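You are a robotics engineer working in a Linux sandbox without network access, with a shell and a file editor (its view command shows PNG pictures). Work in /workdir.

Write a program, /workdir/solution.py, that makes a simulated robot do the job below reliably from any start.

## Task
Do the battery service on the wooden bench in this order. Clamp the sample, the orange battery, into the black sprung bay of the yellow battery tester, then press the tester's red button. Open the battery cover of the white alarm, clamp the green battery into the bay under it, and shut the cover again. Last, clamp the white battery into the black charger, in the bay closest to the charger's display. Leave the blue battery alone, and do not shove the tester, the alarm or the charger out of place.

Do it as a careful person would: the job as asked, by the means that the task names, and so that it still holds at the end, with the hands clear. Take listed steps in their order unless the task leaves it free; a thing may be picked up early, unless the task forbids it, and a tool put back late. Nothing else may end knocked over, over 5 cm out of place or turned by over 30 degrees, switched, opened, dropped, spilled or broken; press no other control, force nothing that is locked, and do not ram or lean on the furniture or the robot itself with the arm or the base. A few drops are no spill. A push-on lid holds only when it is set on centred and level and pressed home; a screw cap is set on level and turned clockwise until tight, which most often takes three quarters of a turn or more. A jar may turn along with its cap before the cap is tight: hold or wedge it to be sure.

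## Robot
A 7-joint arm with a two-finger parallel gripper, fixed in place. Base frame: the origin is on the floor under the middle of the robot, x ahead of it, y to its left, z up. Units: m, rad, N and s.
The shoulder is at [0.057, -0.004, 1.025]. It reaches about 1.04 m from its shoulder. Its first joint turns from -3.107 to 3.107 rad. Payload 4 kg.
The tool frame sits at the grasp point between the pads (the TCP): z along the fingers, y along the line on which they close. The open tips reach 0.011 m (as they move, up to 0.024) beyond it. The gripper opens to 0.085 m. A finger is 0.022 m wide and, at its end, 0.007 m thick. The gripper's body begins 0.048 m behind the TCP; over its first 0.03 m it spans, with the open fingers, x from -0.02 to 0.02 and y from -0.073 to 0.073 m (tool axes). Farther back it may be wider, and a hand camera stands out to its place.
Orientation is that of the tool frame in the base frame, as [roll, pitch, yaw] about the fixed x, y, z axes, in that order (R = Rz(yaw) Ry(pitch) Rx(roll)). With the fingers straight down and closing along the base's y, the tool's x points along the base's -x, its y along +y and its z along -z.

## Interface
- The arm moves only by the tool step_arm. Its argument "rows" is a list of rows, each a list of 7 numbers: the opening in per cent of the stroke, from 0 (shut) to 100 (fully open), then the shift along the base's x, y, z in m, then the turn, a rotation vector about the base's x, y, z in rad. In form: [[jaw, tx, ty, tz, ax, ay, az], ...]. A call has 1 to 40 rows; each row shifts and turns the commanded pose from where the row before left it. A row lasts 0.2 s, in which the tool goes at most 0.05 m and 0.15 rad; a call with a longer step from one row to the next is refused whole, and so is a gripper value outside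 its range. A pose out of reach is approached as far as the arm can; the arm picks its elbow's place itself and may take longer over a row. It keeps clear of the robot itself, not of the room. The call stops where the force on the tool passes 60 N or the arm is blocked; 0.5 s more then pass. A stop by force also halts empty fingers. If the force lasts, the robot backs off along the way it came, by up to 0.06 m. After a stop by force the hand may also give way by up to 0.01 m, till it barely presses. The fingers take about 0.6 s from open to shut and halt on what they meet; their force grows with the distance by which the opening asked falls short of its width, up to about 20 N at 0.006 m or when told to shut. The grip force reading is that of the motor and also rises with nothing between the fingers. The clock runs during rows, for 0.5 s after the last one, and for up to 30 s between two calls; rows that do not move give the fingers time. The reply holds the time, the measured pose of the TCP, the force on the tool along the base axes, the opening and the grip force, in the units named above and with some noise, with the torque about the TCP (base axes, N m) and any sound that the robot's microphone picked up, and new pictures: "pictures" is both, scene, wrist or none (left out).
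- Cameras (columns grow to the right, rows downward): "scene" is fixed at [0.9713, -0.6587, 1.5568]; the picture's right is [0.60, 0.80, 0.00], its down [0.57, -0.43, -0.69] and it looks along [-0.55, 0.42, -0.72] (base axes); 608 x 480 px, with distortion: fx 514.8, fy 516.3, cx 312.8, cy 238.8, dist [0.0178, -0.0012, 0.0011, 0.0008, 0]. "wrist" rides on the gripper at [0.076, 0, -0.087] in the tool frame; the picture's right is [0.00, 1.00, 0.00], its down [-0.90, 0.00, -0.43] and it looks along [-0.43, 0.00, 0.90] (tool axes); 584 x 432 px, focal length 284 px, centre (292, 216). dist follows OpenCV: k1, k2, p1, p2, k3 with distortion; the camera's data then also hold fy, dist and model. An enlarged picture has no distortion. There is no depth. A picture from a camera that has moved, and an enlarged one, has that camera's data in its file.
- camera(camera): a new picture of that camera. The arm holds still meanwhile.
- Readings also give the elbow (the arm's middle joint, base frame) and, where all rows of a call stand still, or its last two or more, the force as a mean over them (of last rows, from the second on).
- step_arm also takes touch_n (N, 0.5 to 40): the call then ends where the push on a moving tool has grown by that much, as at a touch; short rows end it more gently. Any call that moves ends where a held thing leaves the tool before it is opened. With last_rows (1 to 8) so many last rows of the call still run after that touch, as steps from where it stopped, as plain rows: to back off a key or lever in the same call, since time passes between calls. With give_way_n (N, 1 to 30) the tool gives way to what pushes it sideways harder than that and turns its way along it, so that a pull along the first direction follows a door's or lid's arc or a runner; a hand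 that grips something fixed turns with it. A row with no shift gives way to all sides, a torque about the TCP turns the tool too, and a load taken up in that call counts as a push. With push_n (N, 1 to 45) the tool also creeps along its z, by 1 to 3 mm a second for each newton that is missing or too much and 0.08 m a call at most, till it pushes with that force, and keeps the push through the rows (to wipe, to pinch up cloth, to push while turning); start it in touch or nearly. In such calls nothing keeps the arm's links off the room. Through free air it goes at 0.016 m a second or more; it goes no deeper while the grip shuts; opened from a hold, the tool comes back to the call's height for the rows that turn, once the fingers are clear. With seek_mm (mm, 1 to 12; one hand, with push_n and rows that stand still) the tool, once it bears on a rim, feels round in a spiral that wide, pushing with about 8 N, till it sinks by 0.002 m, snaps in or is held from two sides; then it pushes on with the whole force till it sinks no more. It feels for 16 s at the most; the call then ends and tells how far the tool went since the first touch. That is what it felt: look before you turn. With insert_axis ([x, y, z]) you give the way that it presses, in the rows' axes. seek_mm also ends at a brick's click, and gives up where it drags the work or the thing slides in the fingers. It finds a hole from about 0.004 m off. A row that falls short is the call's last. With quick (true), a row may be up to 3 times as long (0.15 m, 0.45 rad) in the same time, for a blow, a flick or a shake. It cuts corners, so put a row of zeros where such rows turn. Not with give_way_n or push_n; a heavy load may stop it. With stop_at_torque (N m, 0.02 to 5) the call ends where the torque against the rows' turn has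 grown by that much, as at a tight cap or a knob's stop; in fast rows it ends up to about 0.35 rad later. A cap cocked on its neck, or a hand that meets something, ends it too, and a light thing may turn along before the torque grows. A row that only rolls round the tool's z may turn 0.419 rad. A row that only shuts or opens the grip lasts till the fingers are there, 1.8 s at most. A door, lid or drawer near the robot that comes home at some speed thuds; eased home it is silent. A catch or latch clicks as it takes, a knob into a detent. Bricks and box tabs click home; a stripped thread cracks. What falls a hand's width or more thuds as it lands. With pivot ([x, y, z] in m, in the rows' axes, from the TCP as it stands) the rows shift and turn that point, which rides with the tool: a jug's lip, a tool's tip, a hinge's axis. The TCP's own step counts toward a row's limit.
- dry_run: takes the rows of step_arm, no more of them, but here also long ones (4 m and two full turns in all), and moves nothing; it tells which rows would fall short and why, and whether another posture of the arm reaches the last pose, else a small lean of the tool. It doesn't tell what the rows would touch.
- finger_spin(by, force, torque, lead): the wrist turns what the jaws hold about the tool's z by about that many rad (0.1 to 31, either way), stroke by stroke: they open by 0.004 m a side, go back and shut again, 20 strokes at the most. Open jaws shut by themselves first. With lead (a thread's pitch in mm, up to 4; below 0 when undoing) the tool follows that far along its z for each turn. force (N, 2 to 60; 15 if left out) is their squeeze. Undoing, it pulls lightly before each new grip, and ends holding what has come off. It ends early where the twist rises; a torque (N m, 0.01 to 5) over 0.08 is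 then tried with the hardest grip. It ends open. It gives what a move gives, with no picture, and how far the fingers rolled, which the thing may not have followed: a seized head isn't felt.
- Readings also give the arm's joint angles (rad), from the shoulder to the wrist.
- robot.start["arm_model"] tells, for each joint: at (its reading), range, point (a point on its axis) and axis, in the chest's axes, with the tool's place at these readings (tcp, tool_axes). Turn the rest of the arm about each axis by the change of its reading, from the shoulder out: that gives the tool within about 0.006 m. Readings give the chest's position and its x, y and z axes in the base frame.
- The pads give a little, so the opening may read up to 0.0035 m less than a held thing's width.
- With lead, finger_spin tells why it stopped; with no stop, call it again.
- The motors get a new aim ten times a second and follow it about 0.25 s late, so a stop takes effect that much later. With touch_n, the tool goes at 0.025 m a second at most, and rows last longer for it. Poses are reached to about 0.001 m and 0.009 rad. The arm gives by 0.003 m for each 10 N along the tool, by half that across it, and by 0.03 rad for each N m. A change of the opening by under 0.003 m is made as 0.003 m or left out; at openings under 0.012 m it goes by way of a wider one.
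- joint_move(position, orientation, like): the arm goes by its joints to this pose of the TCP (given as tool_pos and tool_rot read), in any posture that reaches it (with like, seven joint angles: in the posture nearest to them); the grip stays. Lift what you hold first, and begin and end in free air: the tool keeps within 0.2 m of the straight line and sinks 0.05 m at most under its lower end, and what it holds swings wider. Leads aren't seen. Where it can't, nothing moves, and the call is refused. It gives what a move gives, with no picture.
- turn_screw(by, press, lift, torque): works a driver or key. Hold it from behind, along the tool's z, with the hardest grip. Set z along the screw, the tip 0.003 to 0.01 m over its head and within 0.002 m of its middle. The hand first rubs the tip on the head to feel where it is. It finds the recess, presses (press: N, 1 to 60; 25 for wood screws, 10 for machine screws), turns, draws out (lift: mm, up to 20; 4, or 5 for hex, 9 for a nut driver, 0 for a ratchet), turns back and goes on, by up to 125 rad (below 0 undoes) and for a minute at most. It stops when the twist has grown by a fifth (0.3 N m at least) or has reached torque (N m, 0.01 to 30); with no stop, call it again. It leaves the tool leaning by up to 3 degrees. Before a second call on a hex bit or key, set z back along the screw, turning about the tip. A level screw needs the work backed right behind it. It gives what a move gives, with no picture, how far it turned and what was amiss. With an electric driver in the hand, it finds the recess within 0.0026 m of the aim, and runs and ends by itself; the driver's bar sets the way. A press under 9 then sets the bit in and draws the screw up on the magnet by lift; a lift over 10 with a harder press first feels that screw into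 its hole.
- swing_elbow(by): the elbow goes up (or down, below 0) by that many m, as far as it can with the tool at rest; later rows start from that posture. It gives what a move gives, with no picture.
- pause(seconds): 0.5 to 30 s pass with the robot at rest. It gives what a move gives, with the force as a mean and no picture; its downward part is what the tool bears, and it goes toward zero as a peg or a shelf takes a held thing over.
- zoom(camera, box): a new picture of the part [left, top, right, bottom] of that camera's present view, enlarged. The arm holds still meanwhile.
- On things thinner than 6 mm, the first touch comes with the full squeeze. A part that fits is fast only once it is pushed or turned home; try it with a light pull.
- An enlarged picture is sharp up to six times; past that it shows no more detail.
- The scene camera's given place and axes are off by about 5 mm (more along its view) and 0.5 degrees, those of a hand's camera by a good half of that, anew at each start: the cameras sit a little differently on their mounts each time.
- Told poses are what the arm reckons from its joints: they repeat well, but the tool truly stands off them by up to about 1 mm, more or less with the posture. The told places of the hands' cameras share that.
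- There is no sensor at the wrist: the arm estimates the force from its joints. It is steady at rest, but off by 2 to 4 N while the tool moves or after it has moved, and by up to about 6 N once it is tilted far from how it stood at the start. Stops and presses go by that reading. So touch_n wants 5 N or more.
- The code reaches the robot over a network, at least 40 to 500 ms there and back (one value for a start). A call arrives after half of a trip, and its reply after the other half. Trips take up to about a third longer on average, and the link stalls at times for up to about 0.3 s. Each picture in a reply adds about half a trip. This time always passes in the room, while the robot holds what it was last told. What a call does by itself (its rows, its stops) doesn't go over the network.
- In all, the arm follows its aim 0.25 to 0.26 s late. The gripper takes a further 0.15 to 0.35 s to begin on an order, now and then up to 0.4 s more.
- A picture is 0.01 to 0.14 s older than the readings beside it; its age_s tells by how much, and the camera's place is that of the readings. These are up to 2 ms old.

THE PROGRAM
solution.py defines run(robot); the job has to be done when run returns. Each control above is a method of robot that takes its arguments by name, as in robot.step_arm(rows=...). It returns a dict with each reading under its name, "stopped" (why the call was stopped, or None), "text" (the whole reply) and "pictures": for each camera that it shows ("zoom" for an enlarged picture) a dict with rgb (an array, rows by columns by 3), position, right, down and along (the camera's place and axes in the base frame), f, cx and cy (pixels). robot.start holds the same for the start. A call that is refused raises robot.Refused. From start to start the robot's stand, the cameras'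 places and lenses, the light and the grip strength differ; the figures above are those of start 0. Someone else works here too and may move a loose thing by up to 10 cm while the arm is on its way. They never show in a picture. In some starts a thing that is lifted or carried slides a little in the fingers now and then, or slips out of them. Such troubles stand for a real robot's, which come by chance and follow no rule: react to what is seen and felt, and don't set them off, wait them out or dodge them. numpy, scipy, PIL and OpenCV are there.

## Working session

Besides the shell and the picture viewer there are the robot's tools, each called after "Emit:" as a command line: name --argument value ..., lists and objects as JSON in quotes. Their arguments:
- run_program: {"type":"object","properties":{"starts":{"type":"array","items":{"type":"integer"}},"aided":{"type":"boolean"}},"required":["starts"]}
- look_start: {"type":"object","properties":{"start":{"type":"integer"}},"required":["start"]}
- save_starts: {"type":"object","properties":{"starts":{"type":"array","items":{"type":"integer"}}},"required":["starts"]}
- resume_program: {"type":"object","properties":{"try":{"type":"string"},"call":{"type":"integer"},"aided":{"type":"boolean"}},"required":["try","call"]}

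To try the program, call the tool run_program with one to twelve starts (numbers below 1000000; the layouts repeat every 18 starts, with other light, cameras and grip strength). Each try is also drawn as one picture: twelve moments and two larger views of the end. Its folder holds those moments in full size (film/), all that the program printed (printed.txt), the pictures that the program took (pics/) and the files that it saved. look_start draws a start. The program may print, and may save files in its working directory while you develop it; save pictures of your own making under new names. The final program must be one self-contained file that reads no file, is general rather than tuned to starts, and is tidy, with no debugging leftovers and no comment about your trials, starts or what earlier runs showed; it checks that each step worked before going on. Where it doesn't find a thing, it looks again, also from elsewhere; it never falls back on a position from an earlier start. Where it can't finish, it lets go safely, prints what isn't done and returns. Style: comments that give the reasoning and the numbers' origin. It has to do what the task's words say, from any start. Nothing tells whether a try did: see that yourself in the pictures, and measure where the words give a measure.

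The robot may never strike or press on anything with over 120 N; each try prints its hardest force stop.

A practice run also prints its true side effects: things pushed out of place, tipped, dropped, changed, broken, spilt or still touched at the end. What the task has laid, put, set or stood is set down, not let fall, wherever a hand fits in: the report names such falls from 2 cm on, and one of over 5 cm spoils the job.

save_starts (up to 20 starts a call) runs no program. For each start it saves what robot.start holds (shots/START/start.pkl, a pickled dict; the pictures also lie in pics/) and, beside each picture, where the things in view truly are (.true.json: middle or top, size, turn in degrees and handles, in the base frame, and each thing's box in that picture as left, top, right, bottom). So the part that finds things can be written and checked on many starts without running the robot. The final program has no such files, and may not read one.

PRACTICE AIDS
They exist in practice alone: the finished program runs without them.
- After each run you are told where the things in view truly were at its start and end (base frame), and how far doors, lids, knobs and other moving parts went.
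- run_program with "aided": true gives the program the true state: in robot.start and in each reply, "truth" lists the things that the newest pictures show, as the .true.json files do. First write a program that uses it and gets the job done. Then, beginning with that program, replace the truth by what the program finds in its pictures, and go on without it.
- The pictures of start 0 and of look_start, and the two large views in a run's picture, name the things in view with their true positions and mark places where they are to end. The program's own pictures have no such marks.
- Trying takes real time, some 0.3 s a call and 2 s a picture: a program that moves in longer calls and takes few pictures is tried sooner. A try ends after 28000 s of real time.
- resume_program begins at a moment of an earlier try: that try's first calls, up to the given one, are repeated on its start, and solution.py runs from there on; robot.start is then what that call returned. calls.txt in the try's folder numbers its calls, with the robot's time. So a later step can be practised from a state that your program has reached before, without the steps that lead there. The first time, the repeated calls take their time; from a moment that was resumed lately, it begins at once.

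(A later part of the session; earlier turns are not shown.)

```bash
cd /workdir/dev && wc -l p1.py p2.py p3.py dbg.py && cat p1.py
```

```text
  411 p1.py
  266 p2.py
  200 p3.py
   63 dbg.py
  940 total
"""Battery service: orange cell into the tester, green into the alarm, white into the charger.

Everything is found with the hand camera. A coarse template search tells roughly where a thing
is; an edge fit in an enlarged picture then gives its pose to a few tenths of a millimetre.

Lengths are in mm and angles in degrees; only the calls to the robot use m and rad.
A pose is a 4 x 4 matrix that maps a thing's own axes into the robot's base frame.
"""
from collections import namedtuple

import cv2
import numpy as np
from scipy.optimize import least_squares
from scipy.spatial.transform import Rotation


class Trouble(Exception):
    """A step cannot be finished; the text says why."""


# ------------------------------------------------------------------------------ geometry

def shift(x, y, z):
    pose = np.eye(4)
    pose[:3, 3] = x, y, z
    return pose


def turn(x=0.0, y=0.0, z=0.0):
    """Rotation given as a rotation vector in degrees."""
    pose = np.eye(4)
    pose[:3, :3] = Rotation.from_rotvec([x, y, z], degrees=True).as_matrix()
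    return pose


def offset(six):
    """Small change of a pose: three shifts and three turns."""
    return shift(*six[:3]) @ turn(*six[3:])


def inverse(pose):
    return np.linalg.inv(pose)


def place(pose):
    return pose[:3, 3].copy()


def transform(pose, points):
    return np.asarray(points, float) @ pose[:3, :3].T + pose[:3, 3]


def heading(pose):
    """Direction of the pose's x axis on the bench."""
    return np.degrees(np.arctan2(pose[1, 0], pose[0, 0]))


def wrap(angle):
    return (angle + 180.0) % 360.0 - 180.0


DOWN = turn(x=180)  # makes a tool frame, z down, from a frame with z up


# ------------------------------------------------------------------------------ the things

# Colours as the cameras show them in middling light. Only contrasts are ever compared,
# so brightness and colour cast matter little.
WOOD, WHITE, GREY, DARK, BLACK = (165, 128, 82), (208, 195, 168), (120, 112, 98), (62, 57, 47), (30, 28, 22)
YELLOW, RED, LCD = (188, 135, 22), (155, 35, 35), (148, 149, 116)
ORANGE, GREEN, BLUE = (200, 98, 28), (72, 125, 58), (50, 80, 150)
ANY = (np.nan,) * 3  # for places whose look changes during the job

# A flat patch of colour on a thing: centre, size and shape. `around` is the colour beside it
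# where its outline is crisp enough to measure with, else None.
Mark = namedtuple("Mark", "x y z width depth colour around round", defaults=(None, False))

# Sample points on outlines, each with its outward normal, its tangent and the colour step
# (inside minus outside) that is expected there; a step of zero stands for "any contrast".
Edges = namedtuple("Edges", "points normals tangents steps")


def join_edges(parts):
    return Edges(*(np.concatenate(field) for field in zip(*parts)))


def line_edges(start, end, normal, step, count):
    along = np.subtract(end, start, dtype=float)
    points = start + np.linspace(0, 1, count)[:, None] * along
    return Edges(points, *(np.tile(np.asarray(v, float), (count, 1))
                           for v in (normal, along / np.linalg.norm(along), step)))


def mark_edges(mark):
    """A mark's outline, sampled about every 2 mm and leaving out the corners."""
    centre, step = np.array(mark[:3], float), np.subtract(mark.colour, mark.around)
    if mark.round:
        angle = np.linspace(0, 2 * np.pi, max(12, int(1.5 * mark.width)), endpoint=False)
        out = np.c_[np.cos(angle), np.sin(angle), 0 * angle]
        return Edges(centre + out * mark.width / 2, out, np.cross([0, 0, 1], out), np.tile(step, (len(out), 1)))
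    half, sides = np.array([mark.width / 2, mark.depth / 2, 0]), []
    for normal in np.array([[1, 0, 0], [0, 1, 0], [-1, 0, 0], [0, -1, 0]]):
        middle, span = centre + normal * half, 0.8 * half * np.cross([0, 0, 1], normal)
        sides.append(line_edges(middle - span, middle + span, normal, step, max(2, int(np.linalg.norm(span)))))
    return join_edges(sides)


class Device:
    """Tester, alarm or charger. Its origin is the middle of the floor of the bay to be filled,
    x points to the bay's plus contact and z up; the controls lie towards -y."""

    def __init__(self, name, height, marks, lines=(), rim=7.0):
        self.name, self.marks = name, marks
        self.height = height  # of the origin over the bench
        self.rim = rim        # how much bench round it belongs to its template
        self.outline = join_edges([mark_edges(m) for m in marks if m.around] + list(lines))
        self.middle = np.array(marks[0][:3], float)
        self.size = np.hypot(marks[0].width, marks[0].depth)

    def edges(self, eye):
        return self.outline


class Cell:
    """An AA cell. Its origin is its middle, x points to its plus end."""

    RADIUS, LENGTH = 7.2, 50.2
    LABEL_START, BAND_START, LABEL_END = -23.3, 15.4, 22.9  # the pale band is at the plus end
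    height, rim, middle, size = RADIUS, 7.0, np.zeros(3), 60.0

    def __init__(self, name, colour):
        self.name, self.colour = name, colour
        ink = BLACK if colour != GREEN else WHITE
        self.marks = [Mark(0, 0, 0, 49, 14.4, colour), Mark(20, 0, 0, 8, 14.4, WHITE),
                      Mark(7, 0, 0, 8, 9, tuple(np.add(colour, ink) / 2))]

    def edges(self, eye, ground=WOOD, flanks_from=-22):
        """The two flanks and the rings round the label, as far as they face a camera at `eye`.
        `ground` is the colour behind the cell."""
        axis = np.array([1.0, 0, 0])
        front = np.array([0, eye[1], eye[2]]) / np.hypot(eye[1], eye[2])
        side = np.cross(axis, front)
        parts = []
        for out in (side, -side):
            for start, end, colour in ((flanks_from, 14, self.colour), (17, 22, WHITE)):
                step = np.nan_to_num(np.subtract(colour, ground))
                parts.append(line_edges(start * axis + self.RADIUS * out, end * axis + self.RADIUS * out,
                                        out, step, (end - start) // 2 + 1))
        angle = np.radians(np.linspace(-50, 50, 11))[:, None]
        ring = np.cos(angle) * front + np.sin(angle) * side
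        rings = [(self.LABEL_START, -1, np.nan_to_num(np.subtract(self.colour, ground))),
                 (self.LABEL_END, 1, np.subtract(WHITE, GREY))]
        if self.colour != WHITE:
            rings.append((self.BAND_START, 1, np.subtract(self.colour, WHITE)))
        for x, sign, step in rings:
            parts.append(Edges(x * axis + self.RADIUS * ring, np.tile(sign * axis, (11, 1)),
                               np.cross(axis, ring), np.tile(step, (11, 1))))
        return join_edges(parts)

    def has_label(self, picture, pose):
        """The cells are all of one shape: of the hues that may lie there, this one's must fit best."""
        x, y = np.meshgrid(np.linspace(-20, -4, 9), np.linspace(-3, 3, 5))
        hue = np.median(tones(picture.colours(transform(pose, np.stack([x, y, 6 + 0 * x], -1)))), (0, 1))[1:]
        return self.colour == min((ORANGE, GREEN, WHITE, BLUE, WOOD, YELLOW),
                                  key=lambda colour: np.linalg.norm(tones(colour)[1:] - hue))


# The sizes below were measured in rectified close-ups. The first mark is the body.
TESTER_BUTTON = Mark(26.1, -38.2, 4.0, 17.3, 17.3, RED, None, True)
TESTER = Device("tester", 16.0, [
    Mark(0, -20.8, 0, 83, 74, YELLOW),
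    Mark(0, 0, 8, 58, 20, BLACK), Mark(0, 0, 8, 53, 17, ANY),              # bay
    Mark(-14.0, -38.2, 0.5, 48.1, 22.0, BLACK, YELLOW),                    # display frame
    Mark(-14.0, -38.2, 0.5, 44.1, 18.1, LCD, BLACK),
    Mark(26.1, -38.2, 0.0, 21.1, 21.1, DARK, YELLOW, True),                # ring round the button
    TESTER_BUTTON,
], [line_edges((x, -8, 11), (x, 8, 11), (np.sign(x), 0, 0), np.subtract(BLACK, YELLOW), 8)
    for x in (-29.2, 29.2)])                                               # end walls of the bay
ALARM = Device("alarm", 12.0, [
    Mark(0, -28, 20, 100, 114, WHITE),
    Mark(0, 10, 20, 120, 64, ANY),                                         # cover or compartment
    Mark(22.2, -51.1, 20.3, 27.2, 27.2, GREY, WHITE, True),                # its own test button
    Mark(-1.9, -41.1, 20.4, 4.1, 4.1, BLACK, WHITE, True),                 # lamps
    Mark(-1.9, -61.2, 20.4, 5.9, 5.9, BLACK, WHITE, True),
    Mark(-26.0, -53.3, 20.5, 30.6, 24.2, (150, 140, 120), WHITE),          # the vent bars as one block
])
CHARGER = Device("charger", 20.0, [
    Mark(0, 4.2, 0, 80, 108, DARK),
    Mark(0, 0, 4, 58, 28, ANY), Mark(0, 36, 4, 58, 24, BLACK),             # the two bays
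    Mark(0, -32.05, 0.5, 64, 22, BLACK),                                   # display frame
    Mark(0, -32.05, 0.5, 60.2, 18.1, LCD, BLACK),
    Mark(-14.15, -27.4, 0.5, 11.7, 5.4, BLACK, LCD),                       # its two bars
    Mark(14.15, -27.4, 0.5, 11.7, 5.4, BLACK, LCD),
], rim=-2.0)  # seen at a slant, its dark sides would blur the outline
ORANGE_CELL, GREEN_CELL = Cell("orange battery", ORANGE), Cell("green battery", GREEN)
WHITE_CELL = Cell("white battery", WHITE)


def cover_pose(alarm, angle):
    """The alarm's cover, opened by `angle`. Its origin is on the hinge; the plate reaches 50 mm
    along -y and its outer face lies at z = 4."""
    return alarm @ shift(0, 29.7, 18) @ turn(x=-angle)


COVER_EDGES = join_edges(
    [line_edges((x, -48, 3), (x, -12, 3), (np.sign(x), 0, 0), np.subtract(WHITE, WOOD), 19) for x in (-50, 50)]
    + [line_edges((x, -50, 4), (x + 32, -50, 4), (0, -1, 0), np.zeros(3), 12) for x in (-48, 16)])


# ------------------------------------------------------------------------------ pictures

class Picture:
    """A picture with the camera's pose. `mount` corrects the told pose, in the camera's axes;
    `hand` is the fingertips' pose and their opening, if they stand in the picture."""

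    def __init__(self, data, mount=np.eye(4), hand=None):
        self.hand = hand
        self.rgb = np.asarray(data["rgb"], np.float32)
        self.told = shift(*np.multiply(data["position"], 1000))
        axes = np.array([data["right"], data["down"], data["along"]], float).T
        self.told[:3, :3] = Rotation.from_matrix(axes).as_matrix()
        self.pose = self.told @ mount
        self.f, self.centre = data["f"], np.array([data["cx"], data["cy"]]) - 0.5
        smooth = cv2.GaussianBlur(self.rgb, (0, 0), 0.8)
        self.slopes = [cv2.Sobel(smooth, -1, dx, 1 - dx) / 8 for dx in (1, 0)]

    def project(self, points):
        """Pixels of points in the base frame, and how many pixels a millimetre is there."""
        local = transform(inverse(self.pose), points)
        scale = self.f / np.maximum(local[..., 2], 1.0)
        return self.centre + local[..., :2] * scale[..., None], scale

    def shows(self, points):
        """Which points lie within the picture and are not behind the fingers."""
        pixels = self.project(points)[0]
        shown = ((pixels >= 3) & (pixels <= np.array(self.rgb.shape[1::-1]) - 4)).all(-1)
        if self.hand is not None:
            # Where the line of sight crosses the plane of the fingers' near sides, each covers a
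            # wedge that starts at its tip and widens with the linkage; the palm begins 65 mm back.
            tips, opening = self.hand
            eye = transform(inverse(tips), place(self.pose))
            sight = transform(inverse(tips), points) - eye
            crossing = eye + sight * ((eye[0] - 13) / np.maximum(-sight[..., :1], 1e-6))
            back, aside = -crossing[..., 2], abs(crossing[..., 1])
            before = back < 13 * (opening / 85) ** 2 - 1  # the tips draw back as they open
            between = (aside < opening / 2 * np.maximum(0.66, 1 - back / 120) - 3) & (back < 65)
            shown &= before | between | (aside > opening / 2 + 11 + 0.8 * back)
        return shown

    def colours(self, points):
        return sample(self.rgb, self.project(points)[0])


def sample(image, pixels):
    """The image at a two-dimensional array of pixel positions."""
    pixels = pixels.astype(np.float32)
    return cv2.remap(image, pixels[..., 0], pixels[..., 1], cv2.INTER_LINEAR, borderMode=cv2.BORDER_REPLICATE)


def tones(rgb):
    """Log brightness and two log colour ratios; light and colour cast only add constants to them.
    Brightness counts half, because shadows change it."""
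    red, green, blue = np.moveaxis(np.log(np.asarray(rgb, np.float32) + 50), -1, 0)
    return np.stack([0.5 * green, red - green, blue - green], -1)


def template(thing, pixel):
    """The thing from above with a rim of bench, `pixel` mm to a pixel, centred on its middle."""
    body = thing.marks[0]
    half = np.ceil((np.array([body.width, body.depth]) / 2 + thing.rim) / pixel).astype(int)
    x, y = np.meshgrid(*((np.arange(4 * (2 * n + 1)) - 4 * n - 1.5) * pixel / 4 for n in half))
    image = np.full(x.shape + (3,), WOOD, np.float32)
    for mark in thing.marks:
        u, v = (x + body.x - mark.x) / mark.width, (y + body.y - mark.y) / mark.depth
        image[(np.hypot(u, v) if mark.round else np.maximum(abs(u), abs(v))) < 0.5] = mark.colour
    return tones(cv2.resize(image, tuple(2 * half + 1), interpolation=cv2.INTER_AREA))


def search(thing, picture, bench, centre, radius, headings=range(0, 360, 10), count=1):
    """The likeliest poses of a thing that stands on the bench within `radius` of `centre`,
    as (likeness, pose). Likeness is 1 for the template's own pattern at its own contrast."""
    pixel = thing.size / (70 if radius < 100 else 35)
    pattern = template(thing, pixel)
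    weights = np.isfinite(pattern[..., 0]) / np.float32(np.isfinite(pattern[..., 0]).sum())
    pattern = np.nan_to_num(pattern - np.nanmean(pattern, (0, 1)))
    contrast = (weights * (pattern ** 2).sum(-1)).sum()
    half = int((radius + thing.size / 2) / pixel) + 8
    level = bench + thing.height + thing.middle[2]
    x, y = np.meshgrid(*[np.arange(-2 * half, 2 * half + 1) * pixel / 2] * 2)
    plane = np.stack([x + centre[0], y + centre[1], level + 0 * x], -1)
    (pixels, scale), seen = picture.project(plane), picture.shows(plane)
    if not seen.any():
        return []
    blur = max(0.3, 0.3 * pixel * np.median(scale[seen]))
    ground = tones(sample(cv2.GaussianBlur(picture.rgb, (0, 0), blur), pixels))
    ground = np.where(seen[..., None], ground - np.median(ground[seen], 0), 0)[::2, ::2].astype(np.float32)

    best, best_heading = np.full(ground.shape[:2], -1, np.float32), np.zeros(ground.shape[:2])
    size = ground.shape[1::-1]
    for angle in headings:
        spin = cv2.getRotationMatrix2D((half, half), angle, 1)
        layers = cv2.split(cv2.warpAffine(ground, spin, size))
        common = sum(cv2.filter2D(layer, -1, weights * pattern[..., i]) for i, layer in enumerate(layers))
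        spread = cv2.filter2D(sum(layer ** 2 for layer in layers), -1, weights) \
            - sum(cv2.filter2D(layer, -1, weights) ** 2 for layer in layers)
        likeness = 2 * common / (spread + contrast)
        likeness = cv2.warpAffine(likeness, spin, size, flags=cv2.INTER_LINEAR | cv2.WARP_INVERSE_MAP)
        best_heading[likeness > best] = angle
        best = np.maximum(best, likeness)

    x, y, found = x[::2, ::2], y[::2, ::2], []
    best[np.hypot(x, y) > radius] = -1
    for _ in range(count):
        peak = np.unravel_index(np.argmax(best), best.shape)
        pose = shift(centre[0] + x[peak], centre[1] + y[peak], level) @ turn(z=best_heading[peak])
        found.append((float(best[peak]), pose @ shift(*-thing.middle)))
        best[np.hypot(x - x[peak], y - y[peak]) < thing.size / 2] = -1
    return found


def nearest_edges(picture, pose, edges, reach):
    """Looks up to `reach` mm to either side of each outline point for the edge expected there.
    Gives the pixels found, the edges' normals in the picture and whether each was found."""
    def pixels_at(points):
        return picture.project(transform(pose, points))

    pixels, scale = pixels_at(edges.points)
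    along = pixels_at(edges.points + 0.1 * edges.tangents)[0] - pixels
    out = pixels_at(edges.points + 0.1 * edges.normals)[0] - pixels
    normals = np.c_[-along[:, 1], along[:, 0]] / np.linalg.norm(along, axis=1, keepdims=True)
    normals *= np.sign((normals * out).sum(1))[:, None]
    stations = np.linspace(-1, 1, 41)
    span = np.maximum(reach * scale, 2.0)[:, None] * normals
    probes = pixels[:, None] + stations[:, None] * span[:, None]
    slope = sum(sample(picture.slopes[i], probes) * normals[:, None, i, None] for i in (0, 1))
    size = np.linalg.norm(edges.steps, axis=1)[:, None]
    strength = np.where(size > 0, -(slope * edges.steps[:, None]).sum(-1) / np.maximum(size, 1),
                        np.linalg.norm(slope, axis=-1))
    # Of the local peaks take the strongest, with a liking for near ones.
    left, middle, right = strength[:, :-2], strength[:, 1:-1], strength[:, 2:]
    peaks = np.where((middle >= left) & (middle > right), middle, 0)
    index = np.arange(len(pixels)), np.argmax(peaks * np.exp(-stations[1:-1] ** 2), 1)
    between = 0.5 * (left - right)[index] / np.minimum((left - 2 * middle + right)[index], -1e-6)
    station = stations[1:-1][index[1]] + np.clip(between, -0.5, 0.5) * (stations[1] - stations[0])
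    found = peaks[index] > 4.0  # levels per pixel: wood grain and noise stay below this
    return pixels + station[:, None] * span, normals, found


def fit(picture, pose, edges, freedom, reaches=(3.0, 2.0, 1.0, 0.7)):
    """Moves a pose until its outline lies on the picture's edges. `freedom` is how far each of its
    three shifts and three turns may be off (0: fixed). Gives the pose and the share of the
    outline that was then found in place."""
    usable = picture.shows(transform(pose, edges.points))
    if usable.sum() < max(10, 0.4 * len(usable)):
        return pose, 0.0
    edges = Edges(*(field[usable] for field in edges))
    freedom = np.asarray(freedom, float)
    free = freedom > 0
    amounts = np.zeros(free.sum())

    def moved(amounts):
        six = np.zeros(6)
        six[free] = amounts * freedom[free]
        return pose @ offset(six)

    def misses(amounts):
        pixels, scale = picture.project(transform(moved(amounts), edges.points))
        return ((pixels - targets) * normals).sum(1) / scale

    for reach in reaches:
        targets, normals, found = nearest_edges(picture, moved(amounts), edges, reach)
        if free.any():
            amounts = least_squares(lambda a: np.r_[misses(a) * found, 0.3 * a], amounts,
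                                    loss="cauchy", f_scale=reach / 4, max_nfev=12).x
    tolerance = max(0.45, 0.9 / picture.project(place(pose))[1])
    return moved(amounts), float(np.mean(found & (abs(misses(amounts)) < tolerance)))


def cover_angle(picture, alarm):
    """The opening angle at which the cover's outline lies best on the picture's edges."""
    def support(angle):
        pose = cover_pose(alarm, angle)
        targets, _, found = nearest_edges(picture, pose, COVER_EDGES, 1.5)
        pixels, scale = picture.project(transform(pose, COVER_EDGES.points))
        found &= picture.shows(transform(pose, COVER_EDGES.points))
        return np.mean(found * np.exp(-(np.linalg.norm(targets - pixels, axis=1) / scale) ** 2))

    return max(range(-2, 110), key=support)


def eye_of(picture, pose):
    """The camera's place in a thing's own axes."""
    return transform(inverse(pose), place(picture.pose))


def mount_from(sightings):
    """The hand camera's mounting error and the true place of a point, from sightings
    (picture, point as measured in it) of that one point from several sides."""
    local = [transform(inverse(picture.pose), point) for picture, point in sightings]

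    def misses(guess):
        mount, errors = offset(guess[:6]), [guess[:3] / 3.0, guess[3:6] / 0.3]  # the stated mounting error
        for (picture, _), seen in zip(sightings, local):
            # Across the line of sight a sighting is good to 0.3 mm; its depth, judged by size,
            # to 1 mm at a distance of 200 mm.
            point = transform(inverse(picture.told @ mount), guess[6:])
            errors += [(point[:2] * seen[2] / point[2] - seen[:2]) / 0.3, [(point[2] - seen[2]) / (seen[2] / 200) ** 2]]
        return np.concatenate(errors)

    best = least_squares(misses, np.r_[np.zeros(6), sightings[-1][1]], loss="soft_l1").x
    return offset(best[:6]), best[6:]
```

```bash
cd /workdir/dev && cat p2.py
```

```text
# ------------------------------------------------------------------------------ the arm

class Arm:
    """Moves the fingertips. Their frame is the tool frame, shifted to the ends of the fingers."""

    TO_TIPS = shift(0, 0, 24.5)   # nearly shut, the fingers end this far beyond the TCP
    STROKE = 85.0
    WRIST = 334.0                 # from the tips back to the wrist joint, by the arm model
    NEAREST, FARTHEST = 280.0, 720.0  # wrist to shoulder, inside the limits of the elbow

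    def __init__(self, robot):
        self.robot = robot
        self.note(robot.start)
        self.asked = min(self.opening, self.STROKE)
        self.shoulder = 1000 * np.add(robot.start["chest position"], robot.start["arm_model"]["point"][1])

    def note(self, reply):
        tool = shift(*np.multiply(reply["tool_pos"], 1000))
        tool[:3, :3] = Rotation.from_euler("xyz", reply["tool_rot"]).as_matrix()
        self.tips = tool @ self.TO_TIPS
        self.opening = 1000 * reply["gripper_width"]
        self.clicked = "click" in reply["text"]
        return reply

    def bearing(self, pose):
        """Direction from the shoulder to a pose."""
        x, y, _ = place(pose) - self.shoulder
        return np.degrees(np.arctan2(y, x))

    def stretch(self, pose):
        return np.linalg.norm(transform(pose, (0, 0, -self.WRIST)) - self.shoulder)

    def lean(self, pose, about=None, axis=None):
        """The pose, turned no more than the arm's reach needs about a level axis through `about`."""
        about = place(pose) if about is None else about
        if axis is None:
            axis = turn(z=self.bearing(pose))[:3, 1]
        options = (shift(*about) @ turn(*(sign * angle * axis)) @ shift(*-about) @ pose
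                   for angle in range(41) for sign in (1, -1))
        return next((p for p in options if self.NEAREST <= self.stretch(p) <= self.FARTHEST), pose)

    def follow(self, poses, pace=30.0, touch=None):
        """Goes through the poses in straight lines, `pace` mm to a row at most. With `touch` it
        stops once the push has grown by so many N. Tells whether it got to the end."""
        rows, last = [], self.tips
        for pose in poses:
            spin = Rotation.from_matrix(pose[:3, :3] @ last[:3, :3].T).as_rotvec()
            way = place(pose @ inverse(self.TO_TIPS)) - place(last @ inverse(self.TO_TIPS))
            count = int(max(1, np.ceil(np.linalg.norm(way) / pace), np.ceil(np.linalg.norm(spin) / 0.12)))
            rows += [[100 * self.asked / self.STROKE, *(way / count / 1000), *(spin / count)]] * count
            last = pose
        options = {} if touch is None else {"touch_n": touch}
        for first in range(0, len(rows), 40):
            reply = self.note(self.robot.step_arm(rows=np.array(rows[first:first + 40]).tolist(), **options))
            if reply["stopped"] or "out of reach" in reply["text"]:
                return False
        return True

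    def go(self, pose, **options):
        return self.follow([pose], **options)

    def rise(self, height, **options):
        return self.go(shift(0, 0, height) @ self.tips, **options)

    def settle(self, pose):
        """Friction in the joints leaves up to 1 mm after a move; this takes most of it out."""
        for _ in range(3):
            if not self.go(pose, touch=8.0):
                return False
            if np.linalg.norm(place(pose) - place(self.tips)) < 0.35:
                break
        return True

    def grip(self, opening):
        self.asked = opening
        self.note(self.robot.step_arm(rows=[[100 * opening / self.STROKE, 0, 0, 0, 0, 0, 0]]))

    def travel(self, goal, clear):
        """Goes to a pose on an arc round the shoulder, with the tips at least at the height `clear`.
        The hand turns so that its camera never passes the side towards the shoulder,
        where the last joint has its stop."""
        start, end = (shift(0, 0, max(0, clear - pose[2, 3])) @ pose for pose in (self.tips, goal))
        outward = [wrap(heading(pose) - self.bearing(pose)) for pose in (start, end)]
        swing = wrap(self.bearing(end) - self.bearing(start))
        spin = swing + outward[1] - outward[0]
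        tilt = Rotation.from_matrix((end @ inverse(turn(z=spin) @ start))[:3, :3]).as_rotvec(degrees=True)
        count = int(max(np.linalg.norm(place(end) - place(start)) / 25, (abs(spin) + np.linalg.norm(tilt)) / 6) + 1)
        arms = [transform(turn(z=-self.bearing(pose)), place(pose) - self.shoulder) for pose in (start, end)]
        path = []
        for part in np.linspace(0, 1, count + 1):
            pose = turn(*(part * tilt)) @ turn(z=part * spin) @ start
            pose[:3, 3] = self.shoulder + transform(turn(z=self.bearing(start) + part * swing),
                                                    arms[0] + part * (arms[1] - arms[0]))
            path.append(self.lean(pose))
        return self.follow(path + [goal])

    def unwind(self, poses):
        """Takes the plain posture, elbow up and wrist untwisted, at the first of these poses
        that the joints find a way to."""
        for pose in poses:
            tool = pose @ inverse(self.TO_TIPS)
            try:
                self.note(self.robot.joint_move(
                    position=(place(tool) / 1000).tolist(),
                    orientation=Rotation.from_matrix(tool[:3, :3]).as_euler("xyz").tolist(),
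                    like=[float(np.radians(self.bearing(pose))), 0.2, 0.0, 1.4, 0.0, 1.4, 0.0]))
                return True
            except self.robot.Refused:
                continue
        return False


# ------------------------------------------------------------------------------ finding things

class Eyes:
    """Keeps track of the bench's height and of where things were last seen."""

    LIKENESS, SHARE = 0.45, 0.65  # a true find has over 0.6 and 0.8; look-alikes stay under one of these

    def __init__(self, robot, arm):
        self.robot, self.arm = robot, arm
        self.wide = Picture(robot.camera(camera="wrist")["pictures"]["wrist"])
        self.camera = inverse(arm.tips) @ self.wide.told  # the camera on the hand, as told
        self.mount = np.eye(4)
        self.bench = None
        self.seen = {}

    def picture(self):
        data = self.robot.camera(camera="wrist")["pictures"]["wrist"]
        return Picture(data, self.mount, (self.arm.tips, self.arm.opening))

    def zoom(self, point, span, hand=True):
        """An enlarged picture that shows at least `span` mm round a point."""
        self.wide.pose = self.arm.tips @ self.camera @ self.mount
        pixel, scale = self.wide.project(point)
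        size = np.array(self.wide.rgb.shape[1::-1], float)
        half = size / 2 * np.clip(span * scale / size.min(), 1 / 6, 1)
        pixel = np.clip(pixel, half, size - half)
        data = self.robot.zoom(camera="wrist", box=np.r_[pixel - half, pixel + half].tolist())["pictures"]["zoom"]
        return Picture(data, self.mount, (self.arm.tips, self.arm.opening) if hand else None)

    def identify(self, thing, picture, guess, radius=25.0, rise=0.0):
        """The thing's exact pose if the picture shows it near `guess`, else None.
        `rise` is how far its height may differ from that of the guess."""
        bench = guess[2, 3] - thing.height
        starts = [pose for likeness, pose in search(thing, picture, bench, transform(guess, thing.middle), radius)
                  if likeness >= self.LIKENESS]
        if isinstance(thing, Device):
            starts.append(guess)  # its outline is unmistakable by itself
        fits = [fit(picture, pose, thing.edges(eye_of(picture, pose)), (3, 3, rise, 0, 0, 5)) for pose in starts]
        pose, share = max(fits, key=lambda result: result[1], default=(None, 0))
        if share < self.SHARE or isinstance(thing, Cell) and not thing.has_label(picture, pose):
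            return None
        return pose

    def measure(self, thing, guess, hand=True):
        pose = self.identify(thing, self.zoom(transform(guess, thing.middle), thing.size + 25, hand), guess)
        if pose is not None:
            self.seen[thing] = pose
        return pose

    def scan(self, thing, picture):
        """Looks for a thing anywhere in a wide picture just taken, and checks the likeliest
        places in enlarged ones."""
        height = picture.pose[2, 3] - self.bench
        centre = transform(picture.pose, (0, 0, height))
        for likeness, guess in search(thing, picture, self.bench, centre, 1.3 * height, count=3):
            if likeness >= self.LIKENESS and self.measure(thing, guess) is not None:
                return True
        return False

    def lookouts(self, interest):
        """Goes through poses high over the near and the far part of the arm's reach, each time
        to the one left that looks nearest to the point that `interest()` gives."""
        views = []
        for bearing in (0, -30, 30, -60, 60):
            ahead = shift(*self.arm.shoulder) @ turn(z=bearing)
            for radius, pitch, gaze in ((380, 25, 420), (470, 45, 650)):
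                views.append((transform(ahead, (gaze, 0, 0)), ahead @ shift(radius, 0, 120) @ DOWN @ turn(y=pitch)))
        while views:
            _, pose = views.pop(np.argmin([np.linalg.norm((gaze - interest())[:2]) for gaze, _ in views]))
            self.arm.travel(pose, pose[2, 3])
            yield self.picture()

    def find_bench(self):
        """Finds the tester, whose size in the picture tells the height of the bench."""
        for picture in self.lookouts(lambda: self.arm.shoulder + (420, 0, 0)):
            guesses = []
            for distance in np.geomspace(250, 750, 12):
                centre = transform(picture.pose, (0, 0, distance))
                guesses += search(TESTER, picture, picture.pose[2, 3] - distance, centre, 1.2 * distance,
                                  range(0, 360, 12))
            likeness, guess = max(guesses, key=lambda result: result[0])
            if likeness < self.LIKENESS:
                continue
            picture = self.zoom(transform(guess, TESTER.middle), TESTER.size + 50)
            sight = transform(guess, TESTER.middle) - place(picture.pose)
            for factor in (0, 0.03, -0.03, 0.06, -0.06):
                pose = self.identify(TESTER, picture, shift(*(factor * sight)) @ guess, rise=15)
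                if pose is not None:
                    self.seen[TESTER], self.bench = pose, pose[2, 3] - TESTER.height
                    return picture, transform(pose, TESTER.middle)
        raise Trouble("the tester was not found")

    def calibrate(self):
        """The camera sits some 3 mm off its told place, and a bay leaves a cell 1.3 mm of play.
        Looks at the tester from several sides and finds the mounting that makes the looks agree."""
        for _ in range(3):
            self.mount = np.eye(4)
            sightings = [self.find_bench()]
            tester = self.seen[TESTER]
            middle = transform(tester, TESTER.middle)
            for aside, pitch in ((0, 25), (-90, 0), (0, 0), (90, 0)):
                self.arm.travel(self.viewpoint(middle, self.arm.bearing(tester) + aside, 75, pitch), self.bench + 70)
                picture = self.zoom(middle, TESTER.size + 25)
                pose = self.identify(TESTER, picture, tester, rise=10)
                if pose is None:
                    break
                sightings.append((picture, transform(pose, TESTER.middle)))
            else:
                self.mount, middle = mount_from(sightings)
                spread = [np.linalg.norm(transform(p.told @ self.mount @ inverse(p.told), point) - middle)
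                          for p, point in sightings[1:]]
                if max(spread) < 2.5:  # else the tester was moved meanwhile
                    self.seen[TESTER] = shift(*(middle - transform(tester, TESTER.middle))) @ tester
                    self.bench = self.seen[TESTER][2, 3] - TESTER.height
                    return
        raise Trouble("the looks at the tester do not agree")

    def viewpoint(self, point, direction, gap, pitch=0.0):
        """Tips `gap` mm over a point and 40 mm short of it, so that the fingers hide nothing."""
        pose = shift(*point) @ turn(z=direction) @ DOWN @ turn(y=pitch) @ shift(-40, 0, -gap)
        return self.arm.lean(pose, about=point)

    def survey(self, things):
        """Looks from one lookout after another until all these things have been seen: first where
        they were lost, or else round the things that are known."""
        lost = [self.seen.pop(thing) for thing in things if thing in self.seen]
        for picture in self.lookouts(lambda: np.mean([place(p) for p in lost or self.seen.values()], axis=0)):
            things = [thing for thing in things if not self.scan(thing, picture)]
            if not things:
                return
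        raise Trouble("not found: " + ", ".join(thing.name for thing in things))

    def find(self, thing, gap, clear, aside=0.0, point=None):
        """Goes to look at a thing from close by, along its x axis turned by `aside`, and gives its
        pose. It may have been moved, so the hand follows until it stands where it was expected.
        Glare can wash out a display; a second look is taken at another angle."""
        if thing not in self.seen:
            self.survey([thing])
        misses = 0
        for _ in range(10):
            guess = self.seen[thing]
            pitch = (0, 14, -12)[misses % 3]
            self.arm.travel(self.viewpoint(transform(guess, point or thing.middle), heading(guess) + aside,
                                           gap + abs(pitch), pitch), clear)
            pose = self.measure(thing, guess)
            if pose is None:
                misses += 1
                if not self.scan(thing, self.picture()) and misses % 3 == 0:
                    self.survey([thing])
            elif np.linalg.norm(place(pose) - place(guess)) < 15 and abs(wrap(heading(pose) - heading(guess))) < 20:
                return pose
        raise Trouble(f"the {thing.name} is never where it was just seen")
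```

```bash
cd /workdir/dev && cat p3.py && cat dbg.py && cat build.sh brief.sh lg.sh rd.py
```

```text
# ------------------------------------------------------------------------------ the job

class Service:
    GRIP = shift(0, 0, -4) @ DOWN @ turn(y=8) @ shift(10, 0, 0)
    LAID = shift(0, 0, 12.8) @ turn(y=11)
    SEATED = shift(0, 0, Cell.RADIUS)
    TRIES = 6

    def __init__(self, robot):
        self.arm = Arm(robot)
        self.eyes = Eyes(robot, self.arm)

    def prepare(self):
        arm = self.arm
        height = max(arm.tips[2, 3] - arm.shoulder[2], 100)
        arm.unwind([shift(*arm.shoulder) @ turn(z=bearing) @ shift(radius, 0, height) @ DOWN
                    for bearing in (0, -25, 25, -50) for radius in (380, 450)])
        self.eyes.calibrate()
        L('MOUNT', np.array2string(six(self.eyes.mount), precision=3), self.eyes.bench)
        self.eyes.survey([ALARM, CHARGER, ORANGE_CELL, GREEN_CELL, WHITE_CELL])

    def holding(self):
        return self.arm.asked == 0 and 11 < self.arm.opening < 17

    def pick(self, cell):
        arm, eyes = self.arm, self.eyes
        pose = eyes.find(cell, 45, eyes.bench + 95)
        arm.grip(22)
        arm.go(shift(0, 0, 18) @ pose @ inverse(self.GRIP), touch=8)
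        pose = eyes.measure(cell, pose, hand=False)
        if pose is None:
            return False
        tips = pose @ inverse(self.GRIP)
        arm.settle(shift(0, 0, 16) @ tips)
        arm.go(shift(0, 0, 2) @ tips, touch=6)
        arm.go(shift(0, 0, -14) @ tips, pace=1, touch=6)
        L('TOUCH', round(arm.tips[2, 3] - tips[2, 3], 1))
        tips[2, 3] = arm.tips[2, 3] + 1.7
        arm.settle(tips)
        arm.grip(0)
        arm.rise(40)
        return self.holding()

    def in_hand(self, cell):
        guess = self.arm.tips @ self.GRIP
        picture = self.eyes.zoom(place(guess), 75, hand=False)
        starts = [guess @ shift(x, 0, 0) for x in (0, -3, 3, -6, 6, -9, 9)]
        pose, share = max((fit(picture, p, cell.edges(eye_of(picture, p), ANY, 6), (3, 0, 0, 0, 0, 0), (2, 1, 0.7))
                           for p in starts), key=lambda result: result[1])
        L('INHAND', six(inverse(guess) @ pose)[0].round(1), round(share, 2), 'truth', tcell(self.eyes.robot, place(guess), guess))
        return inverse(self.arm.tips) @ pose

    def rolled(self, tips, about, device):
        """Rolls about the cell's axis as far as reach or cover need."""
        if device is ALARM:
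            tips = about @ turn(x=6) @ inverse(about) @ tips
        up = shift(0, 0, 22)
        return inverse(up) @ self.arm.lean(up @ tips, place(up @ about), about[:3, 0])

    def lay(self, cell, device):
        arm, eyes = self.arm, self.eyes
        bay = eyes.find(device, 30, eyes.bench + 48)
        if not self.holding():
            return False
        grip = self.in_hand(cell)

        def slanted(nub, tilt):
            """The tips' pose that holds the cell's nub at this x, just over the floor."""
            pose = bay @ shift(nub, 0, 7.5) @ turn(y=tilt) @ shift(-Cell.LENGTH / 2, 0, 0)
            return self.rolled(pose @ inverse(grip), pose, device)

        def over_walls(tips):
            x, y = np.meshgrid((-10, 10), np.r_[np.linspace(-14, -7, 15), np.linspace(7, 14, 15)])
            ends = transform(inverse(bay) @ tips, np.stack([x, y, 0 * x], -1))
            return ends[abs(ends[..., 1]) < 10.5][:, 2].min() > 8.8

        tilt = next((t for t in range(13, 22) if over_walls(slanted(26, t))), 22)
        entry = slanted(22.5, max(tilt, 16))
        arm.go(shift(0, 0, 22) @ entry)
        arm.settle(shift(0, 0, 9) @ entry)
        arm.go(entry, pace=1.5, touch=6)
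        L('  LAY tilt', tilt, 'off', six(inverse(bay) @ arm.tips)[:3] - six(inverse(bay) @ entry)[:3])
        early = shift(0, 0, max(0, arm.tips[2, 3] - entry[2, 3]))
        arm.follow([early @ slanted(26, max(tilt, 16)), early @ slanted(27, tilt)], pace=1)
        arm.grip(17.5)
        arm.go(arm.tips @ shift(0, 0, -30), pace=6)
        return True

    def in_bay(self, cell, device, expected):
        eyes = self.eyes
        bay = eyes.find(device, 45, eyes.bench + 48)
        picture = eyes.zoom(transform(bay, (0, 0, 10)), 70)
        edges = cell.edges(eye_of(picture, bay @ expected), ANY)
        pose, share = max((fit(picture, bay @ shift(x, 0, 0) @ expected, edges, (2, 2, 0, 0, 0, 3), (2, 1.2, 0.7))
                           for x in (0, -3)), key=lambda result: result[1])
        error = inverse(bay) @ pose
        L('INBAY', place(error)[:2], round(heading(error), 1), round(share, 2), cell.has_label(picture, pose), 'truth', tcell(eyes.robot, place(bay), tbay(eyes.robot, device)))
        return bay, error

    def press_in(self, bay, device):
        arm = self.arm
        arm.grip(7)
        for x, hover in ((-9, 22), (9, 10)):
            centre = bay @ shift(x, 0, Cell.RADIUS)
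            tips = self.rolled(centre @ shift(0, 0, 6.3) @ DOWN, centre, device)
            arm.go(shift(0, 0, hover) @ tips)
            arm.settle(shift(0, 0, hover * 0.55) @ tips)
            for force in (18, 30):
                arm.rise(-55, pace=1.5, touch=force)
                L('  PRESS', x, force, six(inverse(bay) @ arm.tips)[:3] - six(inverse(bay) @ tips)[:3])
                if arm.tips[2, 3] < tips[2, 3] + 1.5:
                    break
            arm.go(shift(0, 0, 10) @ tips, pace=5)
        arm.rise(20)

    def fit_cell(self, cell, device):
        for _ in range(self.TRIES):
            if self.pick(cell) and self.in_hand(cell) is not None and self.lay(cell, device):
                break
            L('LOST')
        bay, pose = self.in_bay(cell, device, self.LAID)
        self.press_in(bay, device)
        self.in_bay(cell, device, self.SEATED)

    def press_button(self):
        arm = self.arm
        tips = self.eyes.find(TESTER, 45, self.eyes.bench + 48) @ shift(*TESTER_BUTTON[:3]) @ DOWN
        arm.grip(0)
        arm.go(shift(0, 0, 25) @ tips)
        arm.settle(shift(0, 0, 4) @ tips)
        arm.rise(-25, pace=1, touch=12)
        L('  BUTTON', arm.clicked, place(arm.tips) - place(tips))
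        arm.rise(40, pace=8)

    def look_at_cover(self):
        eyes = self.eyes
        alarm = eyes.find(ALARM, 60, eyes.bench + 95, aside=90, point=(0, 5, 35))
        angle = cover_angle(eyes.zoom(transform(alarm, (0, 10, 35)), 125), alarm)
        L('COVER', angle, 'truth', eyes.robot.truth.get('alarm battery cover', {}).get('now'))
        return alarm, angle

    def at_cover(self, alarm, angle, point, pitch, corner):
        """Tips facing the hinge, with their upper (+1) or lower (-1) corner on a point of the cover."""
        point = transform(cover_pose(alarm, angle), point)
        pose = shift(*point) @ turn(z=heading(alarm) + 90) @ DOWN @ turn(y=pitch) @ shift(-11 * corner, 0, 0)
        return self.arm.lean(pose, point, alarm[:3, 0])

    def open_cover(self):
        arm = self.arm
        alarm, angle = self.look_at_cover()
        path = [self.at_cover(alarm, a, (0, -46.7, 6), 50 - a, -1) for a in np.arange(0, 50.1, 2.5)]
        arm.grip(36)
        arm.go(shift(0, 0, 35) @ path[0])
        arm.settle(shift(0, 0, 12) @ path[0])
        arm.go(path[0], touch=6)
        arm.grip(0)
        arm.follow(path[1:])
        arm.grip(36)
        arm.rise(25)
        alarm, angle = self.look_at_cover()
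        path = [self.at_cover(alarm, a, (0, -43, 0), 50, 1) for a in np.linspace(37, 106, 15)]
        arm.grip(0)
        arm.follow([shift(0, 0, 35) @ path[0] @ shift(0, 0, -35), path[0] @ shift(0, 0, -35)])
        arm.follow(path, touch=8)
        arm.go(arm.tips @ shift(0, 0, -40))
        self.look_at_cover()

    def shut_cover(self):
        arm = self.arm
        alarm, angle = self.look_at_cover()
        arm.grip(36)
        path = [self.at_cover(alarm, a, (0, -52, 4), 10, -1) @ shift(0, 0, 9) for a in range(115, 79, -5)]
        path += [self.at_cover(alarm, a, (0, -43, 4), 10, -1) for a in range(75, 9, -5)]
        arm.go(shift(0, 0, 25) @ path[0])
        arm.follow(path, touch=8)
        arm.rise(30)
        alarm, angle = self.look_at_cover()
        arm.grip(0)
        tips = self.at_cover(alarm, 0, (0, -46.7, 13), 0, 0)
        arm.go(shift(0, 0, 25) @ tips)
        for force in (18, 30, 42):
            arm.rise(-60, pace=1.5, touch=force)
            L('  SHUT', force, arm.clicked, six(inverse(alarm) @ arm.tips)[:3] - six(inverse(alarm) @ tips)[:3])
            if arm.clicked:
                break
        arm.rise(30, pace=8)
        self.look_at_cover()


def run(robot):
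    service = Service(robot)
    service.prepare()
    service.fit_cell(ORANGE_CELL, TESTER)
    service.press_button()
    service.open_cover()
    service.fit_cell(GREEN_CELL, ALARM)
    service.shut_cover()
    service.fit_cell(WHITE_CELL, CHARGER)


# ================= development hooks (never part of the final program)
import pickle as _pk, time as _time, sys as _sys
np.set_printoptions(precision=1, suppress=True, linewidth=200)
_LOG = open('log.txt', 'w')
def L(*a): print(*a, file=_LOG); _LOG.flush()
class Spy:
    def __init__(s, robot):
        s.r = robot; s.start = robot.start; s.Refused = robot.Refused; s.n = 0; s.truth = {}; s.cells = []; s.take(robot.start)
    def take(s, r):
        if r.get('truth') is not None and r.get('pictures'):
            s.cells = [t for t in r['truth'] if t['name'] == 'rechargeable battery']
            s.truth.update({t['name']: t for t in r['truth']})
    def __getattr__(s, name):
        f = getattr(s.r, name)
        def call(**k):
            s.n += 1
            fr = _sys._getframe(1); st = []
            while fr and len(st) < 4: st.append(fr.f_code.co_name); fr = fr.f_back
            try: r = f(**k)
            except s.Refused as e:
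                L(s.n, name, 'REFUSED', str(e)[:150]); raise
            s.take(r)
            if name in ('zoom', 'camera'): L(s.n, name, '<'.join(st)); return r
            s.last = r
            t = [l for l in r['text'].split('\n') if l.split(':')[0] not in ('clock','tool_pos','tool_rot','force','torque','gripper_width','finger_force','joint angles','elbow','chest position','chest axes') and not l.startswith('joints allow')]
            tip = np.array(r['tool_pos']) * 1000 + 24.5 * Rotation.from_euler('xyz', r['tool_rot']).as_matrix()[:, 2]
            L(s.n, '<'.join(x for x in st if x not in ('follow', 'go')), f"t{r['clock']:.0f}", tip, 'F', np.array(r['force']), f"w{r['gripper_width']*1000:.1f}", 'q', np.array(r['joint angles'])[[2, 3, 5, 6]], f"e{r['elbow'][2]:.2f}", ' | '.join(t)[:170])
            return r
        return call
_BAY = {'tester': 'battery tester bay', 'alarm': 'alarm battery bay', 'charger': 'charger front bay'}
def six(m): return np.r_[m[:3, 3], Rotation.from_matrix(m[:3, :3]).as_rotvec(degrees=True)]
_fit, _search, _identify = fit, search, Eyes.identify
def fit(*a, **k):
    p, q = _fit(*a, **k)
    if _sys._getframe(1).f_code.co_name not in ('cover_angle', '<listcomp>x'): L('      fit', place(p), round(heading(p), 1), round(q, 2))
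    return p, q
def search(thing, *a, **k):
    r = _search(thing, *a, **k)
    if _sys._getframe(1).f_code.co_name != 'find_bench': L('      search', thing.name, [(round(l, 2), *place(p).round().tolist(), round(heading(p))) for l, p in r])
    return r
def _id(self, thing, *a, **k):
    p = _identify(self, thing, *a, **k); r = self.robot
    if p is not None:
        if isinstance(thing, Cell) and r.cells:
            t = min(r.cells, key=lambda t: np.linalg.norm(np.array(t['centre']) * 1000 - place(p)))
            L('      ERR', thing.name, place(p) - np.array(t['centre']) * 1000, round(wrap(heading(p) - t['yaw'] - 90), 1))
        elif _BAY.get(thing.name) in r.truth:
            t = r.truth[_BAY[thing.name]]; L('      ERR', thing.name, place(p) - np.array(t['top']) * 1000, round(wrap(heading(p) - t['yaw']), 1))
    return p
Eyes.identify = _id
def tcell(robot, near, frame=None):
    if not robot.cells: return None
    t = min(robot.cells, key=lambda t: np.linalg.norm(np.array(t['centre']) * 1000 - near))
    c = np.array(t['centre']) * 1000
    return (c if frame is None else transform(inverse(frame), c)), t['yaw'], t.get('tilt')
def tbay(robot, dev):
    t = robot.truth.get(_BAY[dev.name])
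    return None if t is None else shift(*np.array(t['top']) * 1000) @ turn(z=t['yaw'])
_run = run
def run(robot):
    _run(Spy(robot))
#!/bin/bash
# usage: build.sh extra files...
cd /workdir/dev; cat p1.py p2.py $(ls p3.py 2>/dev/null) "$@" > ../solution.py; python -m py_compile ../solution.py && wc -l ../solution.py
#!/bin/bash
# usage: brief.sh run-number
for d in /workdir/runs/$1_start*; do echo "== $(basename $d) $(grep -c '^[0-9]' $d/log.txt) calls"; grep "^MOUNT\|INBAY\|INHAND\|COVER\|PRESS\|SHUT\|BUTTON\|LAY\|^TOUCH\|LOST\|left the tool\|thud\|passed its\|REFUSED\|out of reach\|blocked" $d/log.txt | sed 's/array//g; s/[()]//g; s/  */ /g' | cut -c1-150 | tr '\n' ';' | sed 's/;TOUCH/\nTOUCH/g; s/; BUTTON/\nBUTTON/'; echo; tail -3 $d/printed.txt; done
#!/bin/bash
# usage: lg.sh run from to
awk -v a=$2 -v b=$3 '/^[0-9]+ /{n=$1} n>=a && n<=b' /workdir/runs/$1/log.txt | grep -v "${4:-search\| fit \|zoom}" | sed 's/<run.*<module>//; s/<run//g; s/<_run_code//; s/mean force.*//; s/stopped in row \([0-9]*\): the force on the tool changed.*/TOUCH\1/; s/array//g; s/ q \[[^]]*\] e[0-9.]*//; s/  */ /g' | cut -c1-160
# run data: maps logged zoom calls to pictures
import re,glob,os
from tv3 import *
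import p1
from ds import CAM
GRIP = shift(0, 0, -4) @ DOWN @ turn(y=8) @ shift(10, 0, 0)
def runpics(run):
    d=f'/workdir/runs/{run}'; log=open(d+'/log.txt').read().split('\n')
    calls=[(i,l) for i,l in enumerate(log) if re.match(r'\d+ (zoom|camera) ',l)]
    fs=[f for f in sorted(glob.glob(d+'/pics/*.png')) if not os.path.basename(f).startswith('000')]
    m=re.search(r'MOUNT \[(.*)\]',"\n".join(log)); mount=offset([float(x) for x in m.group(1).split()]) if m else np.eye(4)
    w=loadpic(fs[0]); 
    out=[]
    for (i,l),f in zip(calls,fs):
        j=i+1
        while j<len(log) and not re.match(r'\d+ ',log[j]): j+=1
        out.append(dict(n=int(l.split()[0]),who=l.split()[2],f=f,after=log[i+1:j],mount=mount))
    return out
```

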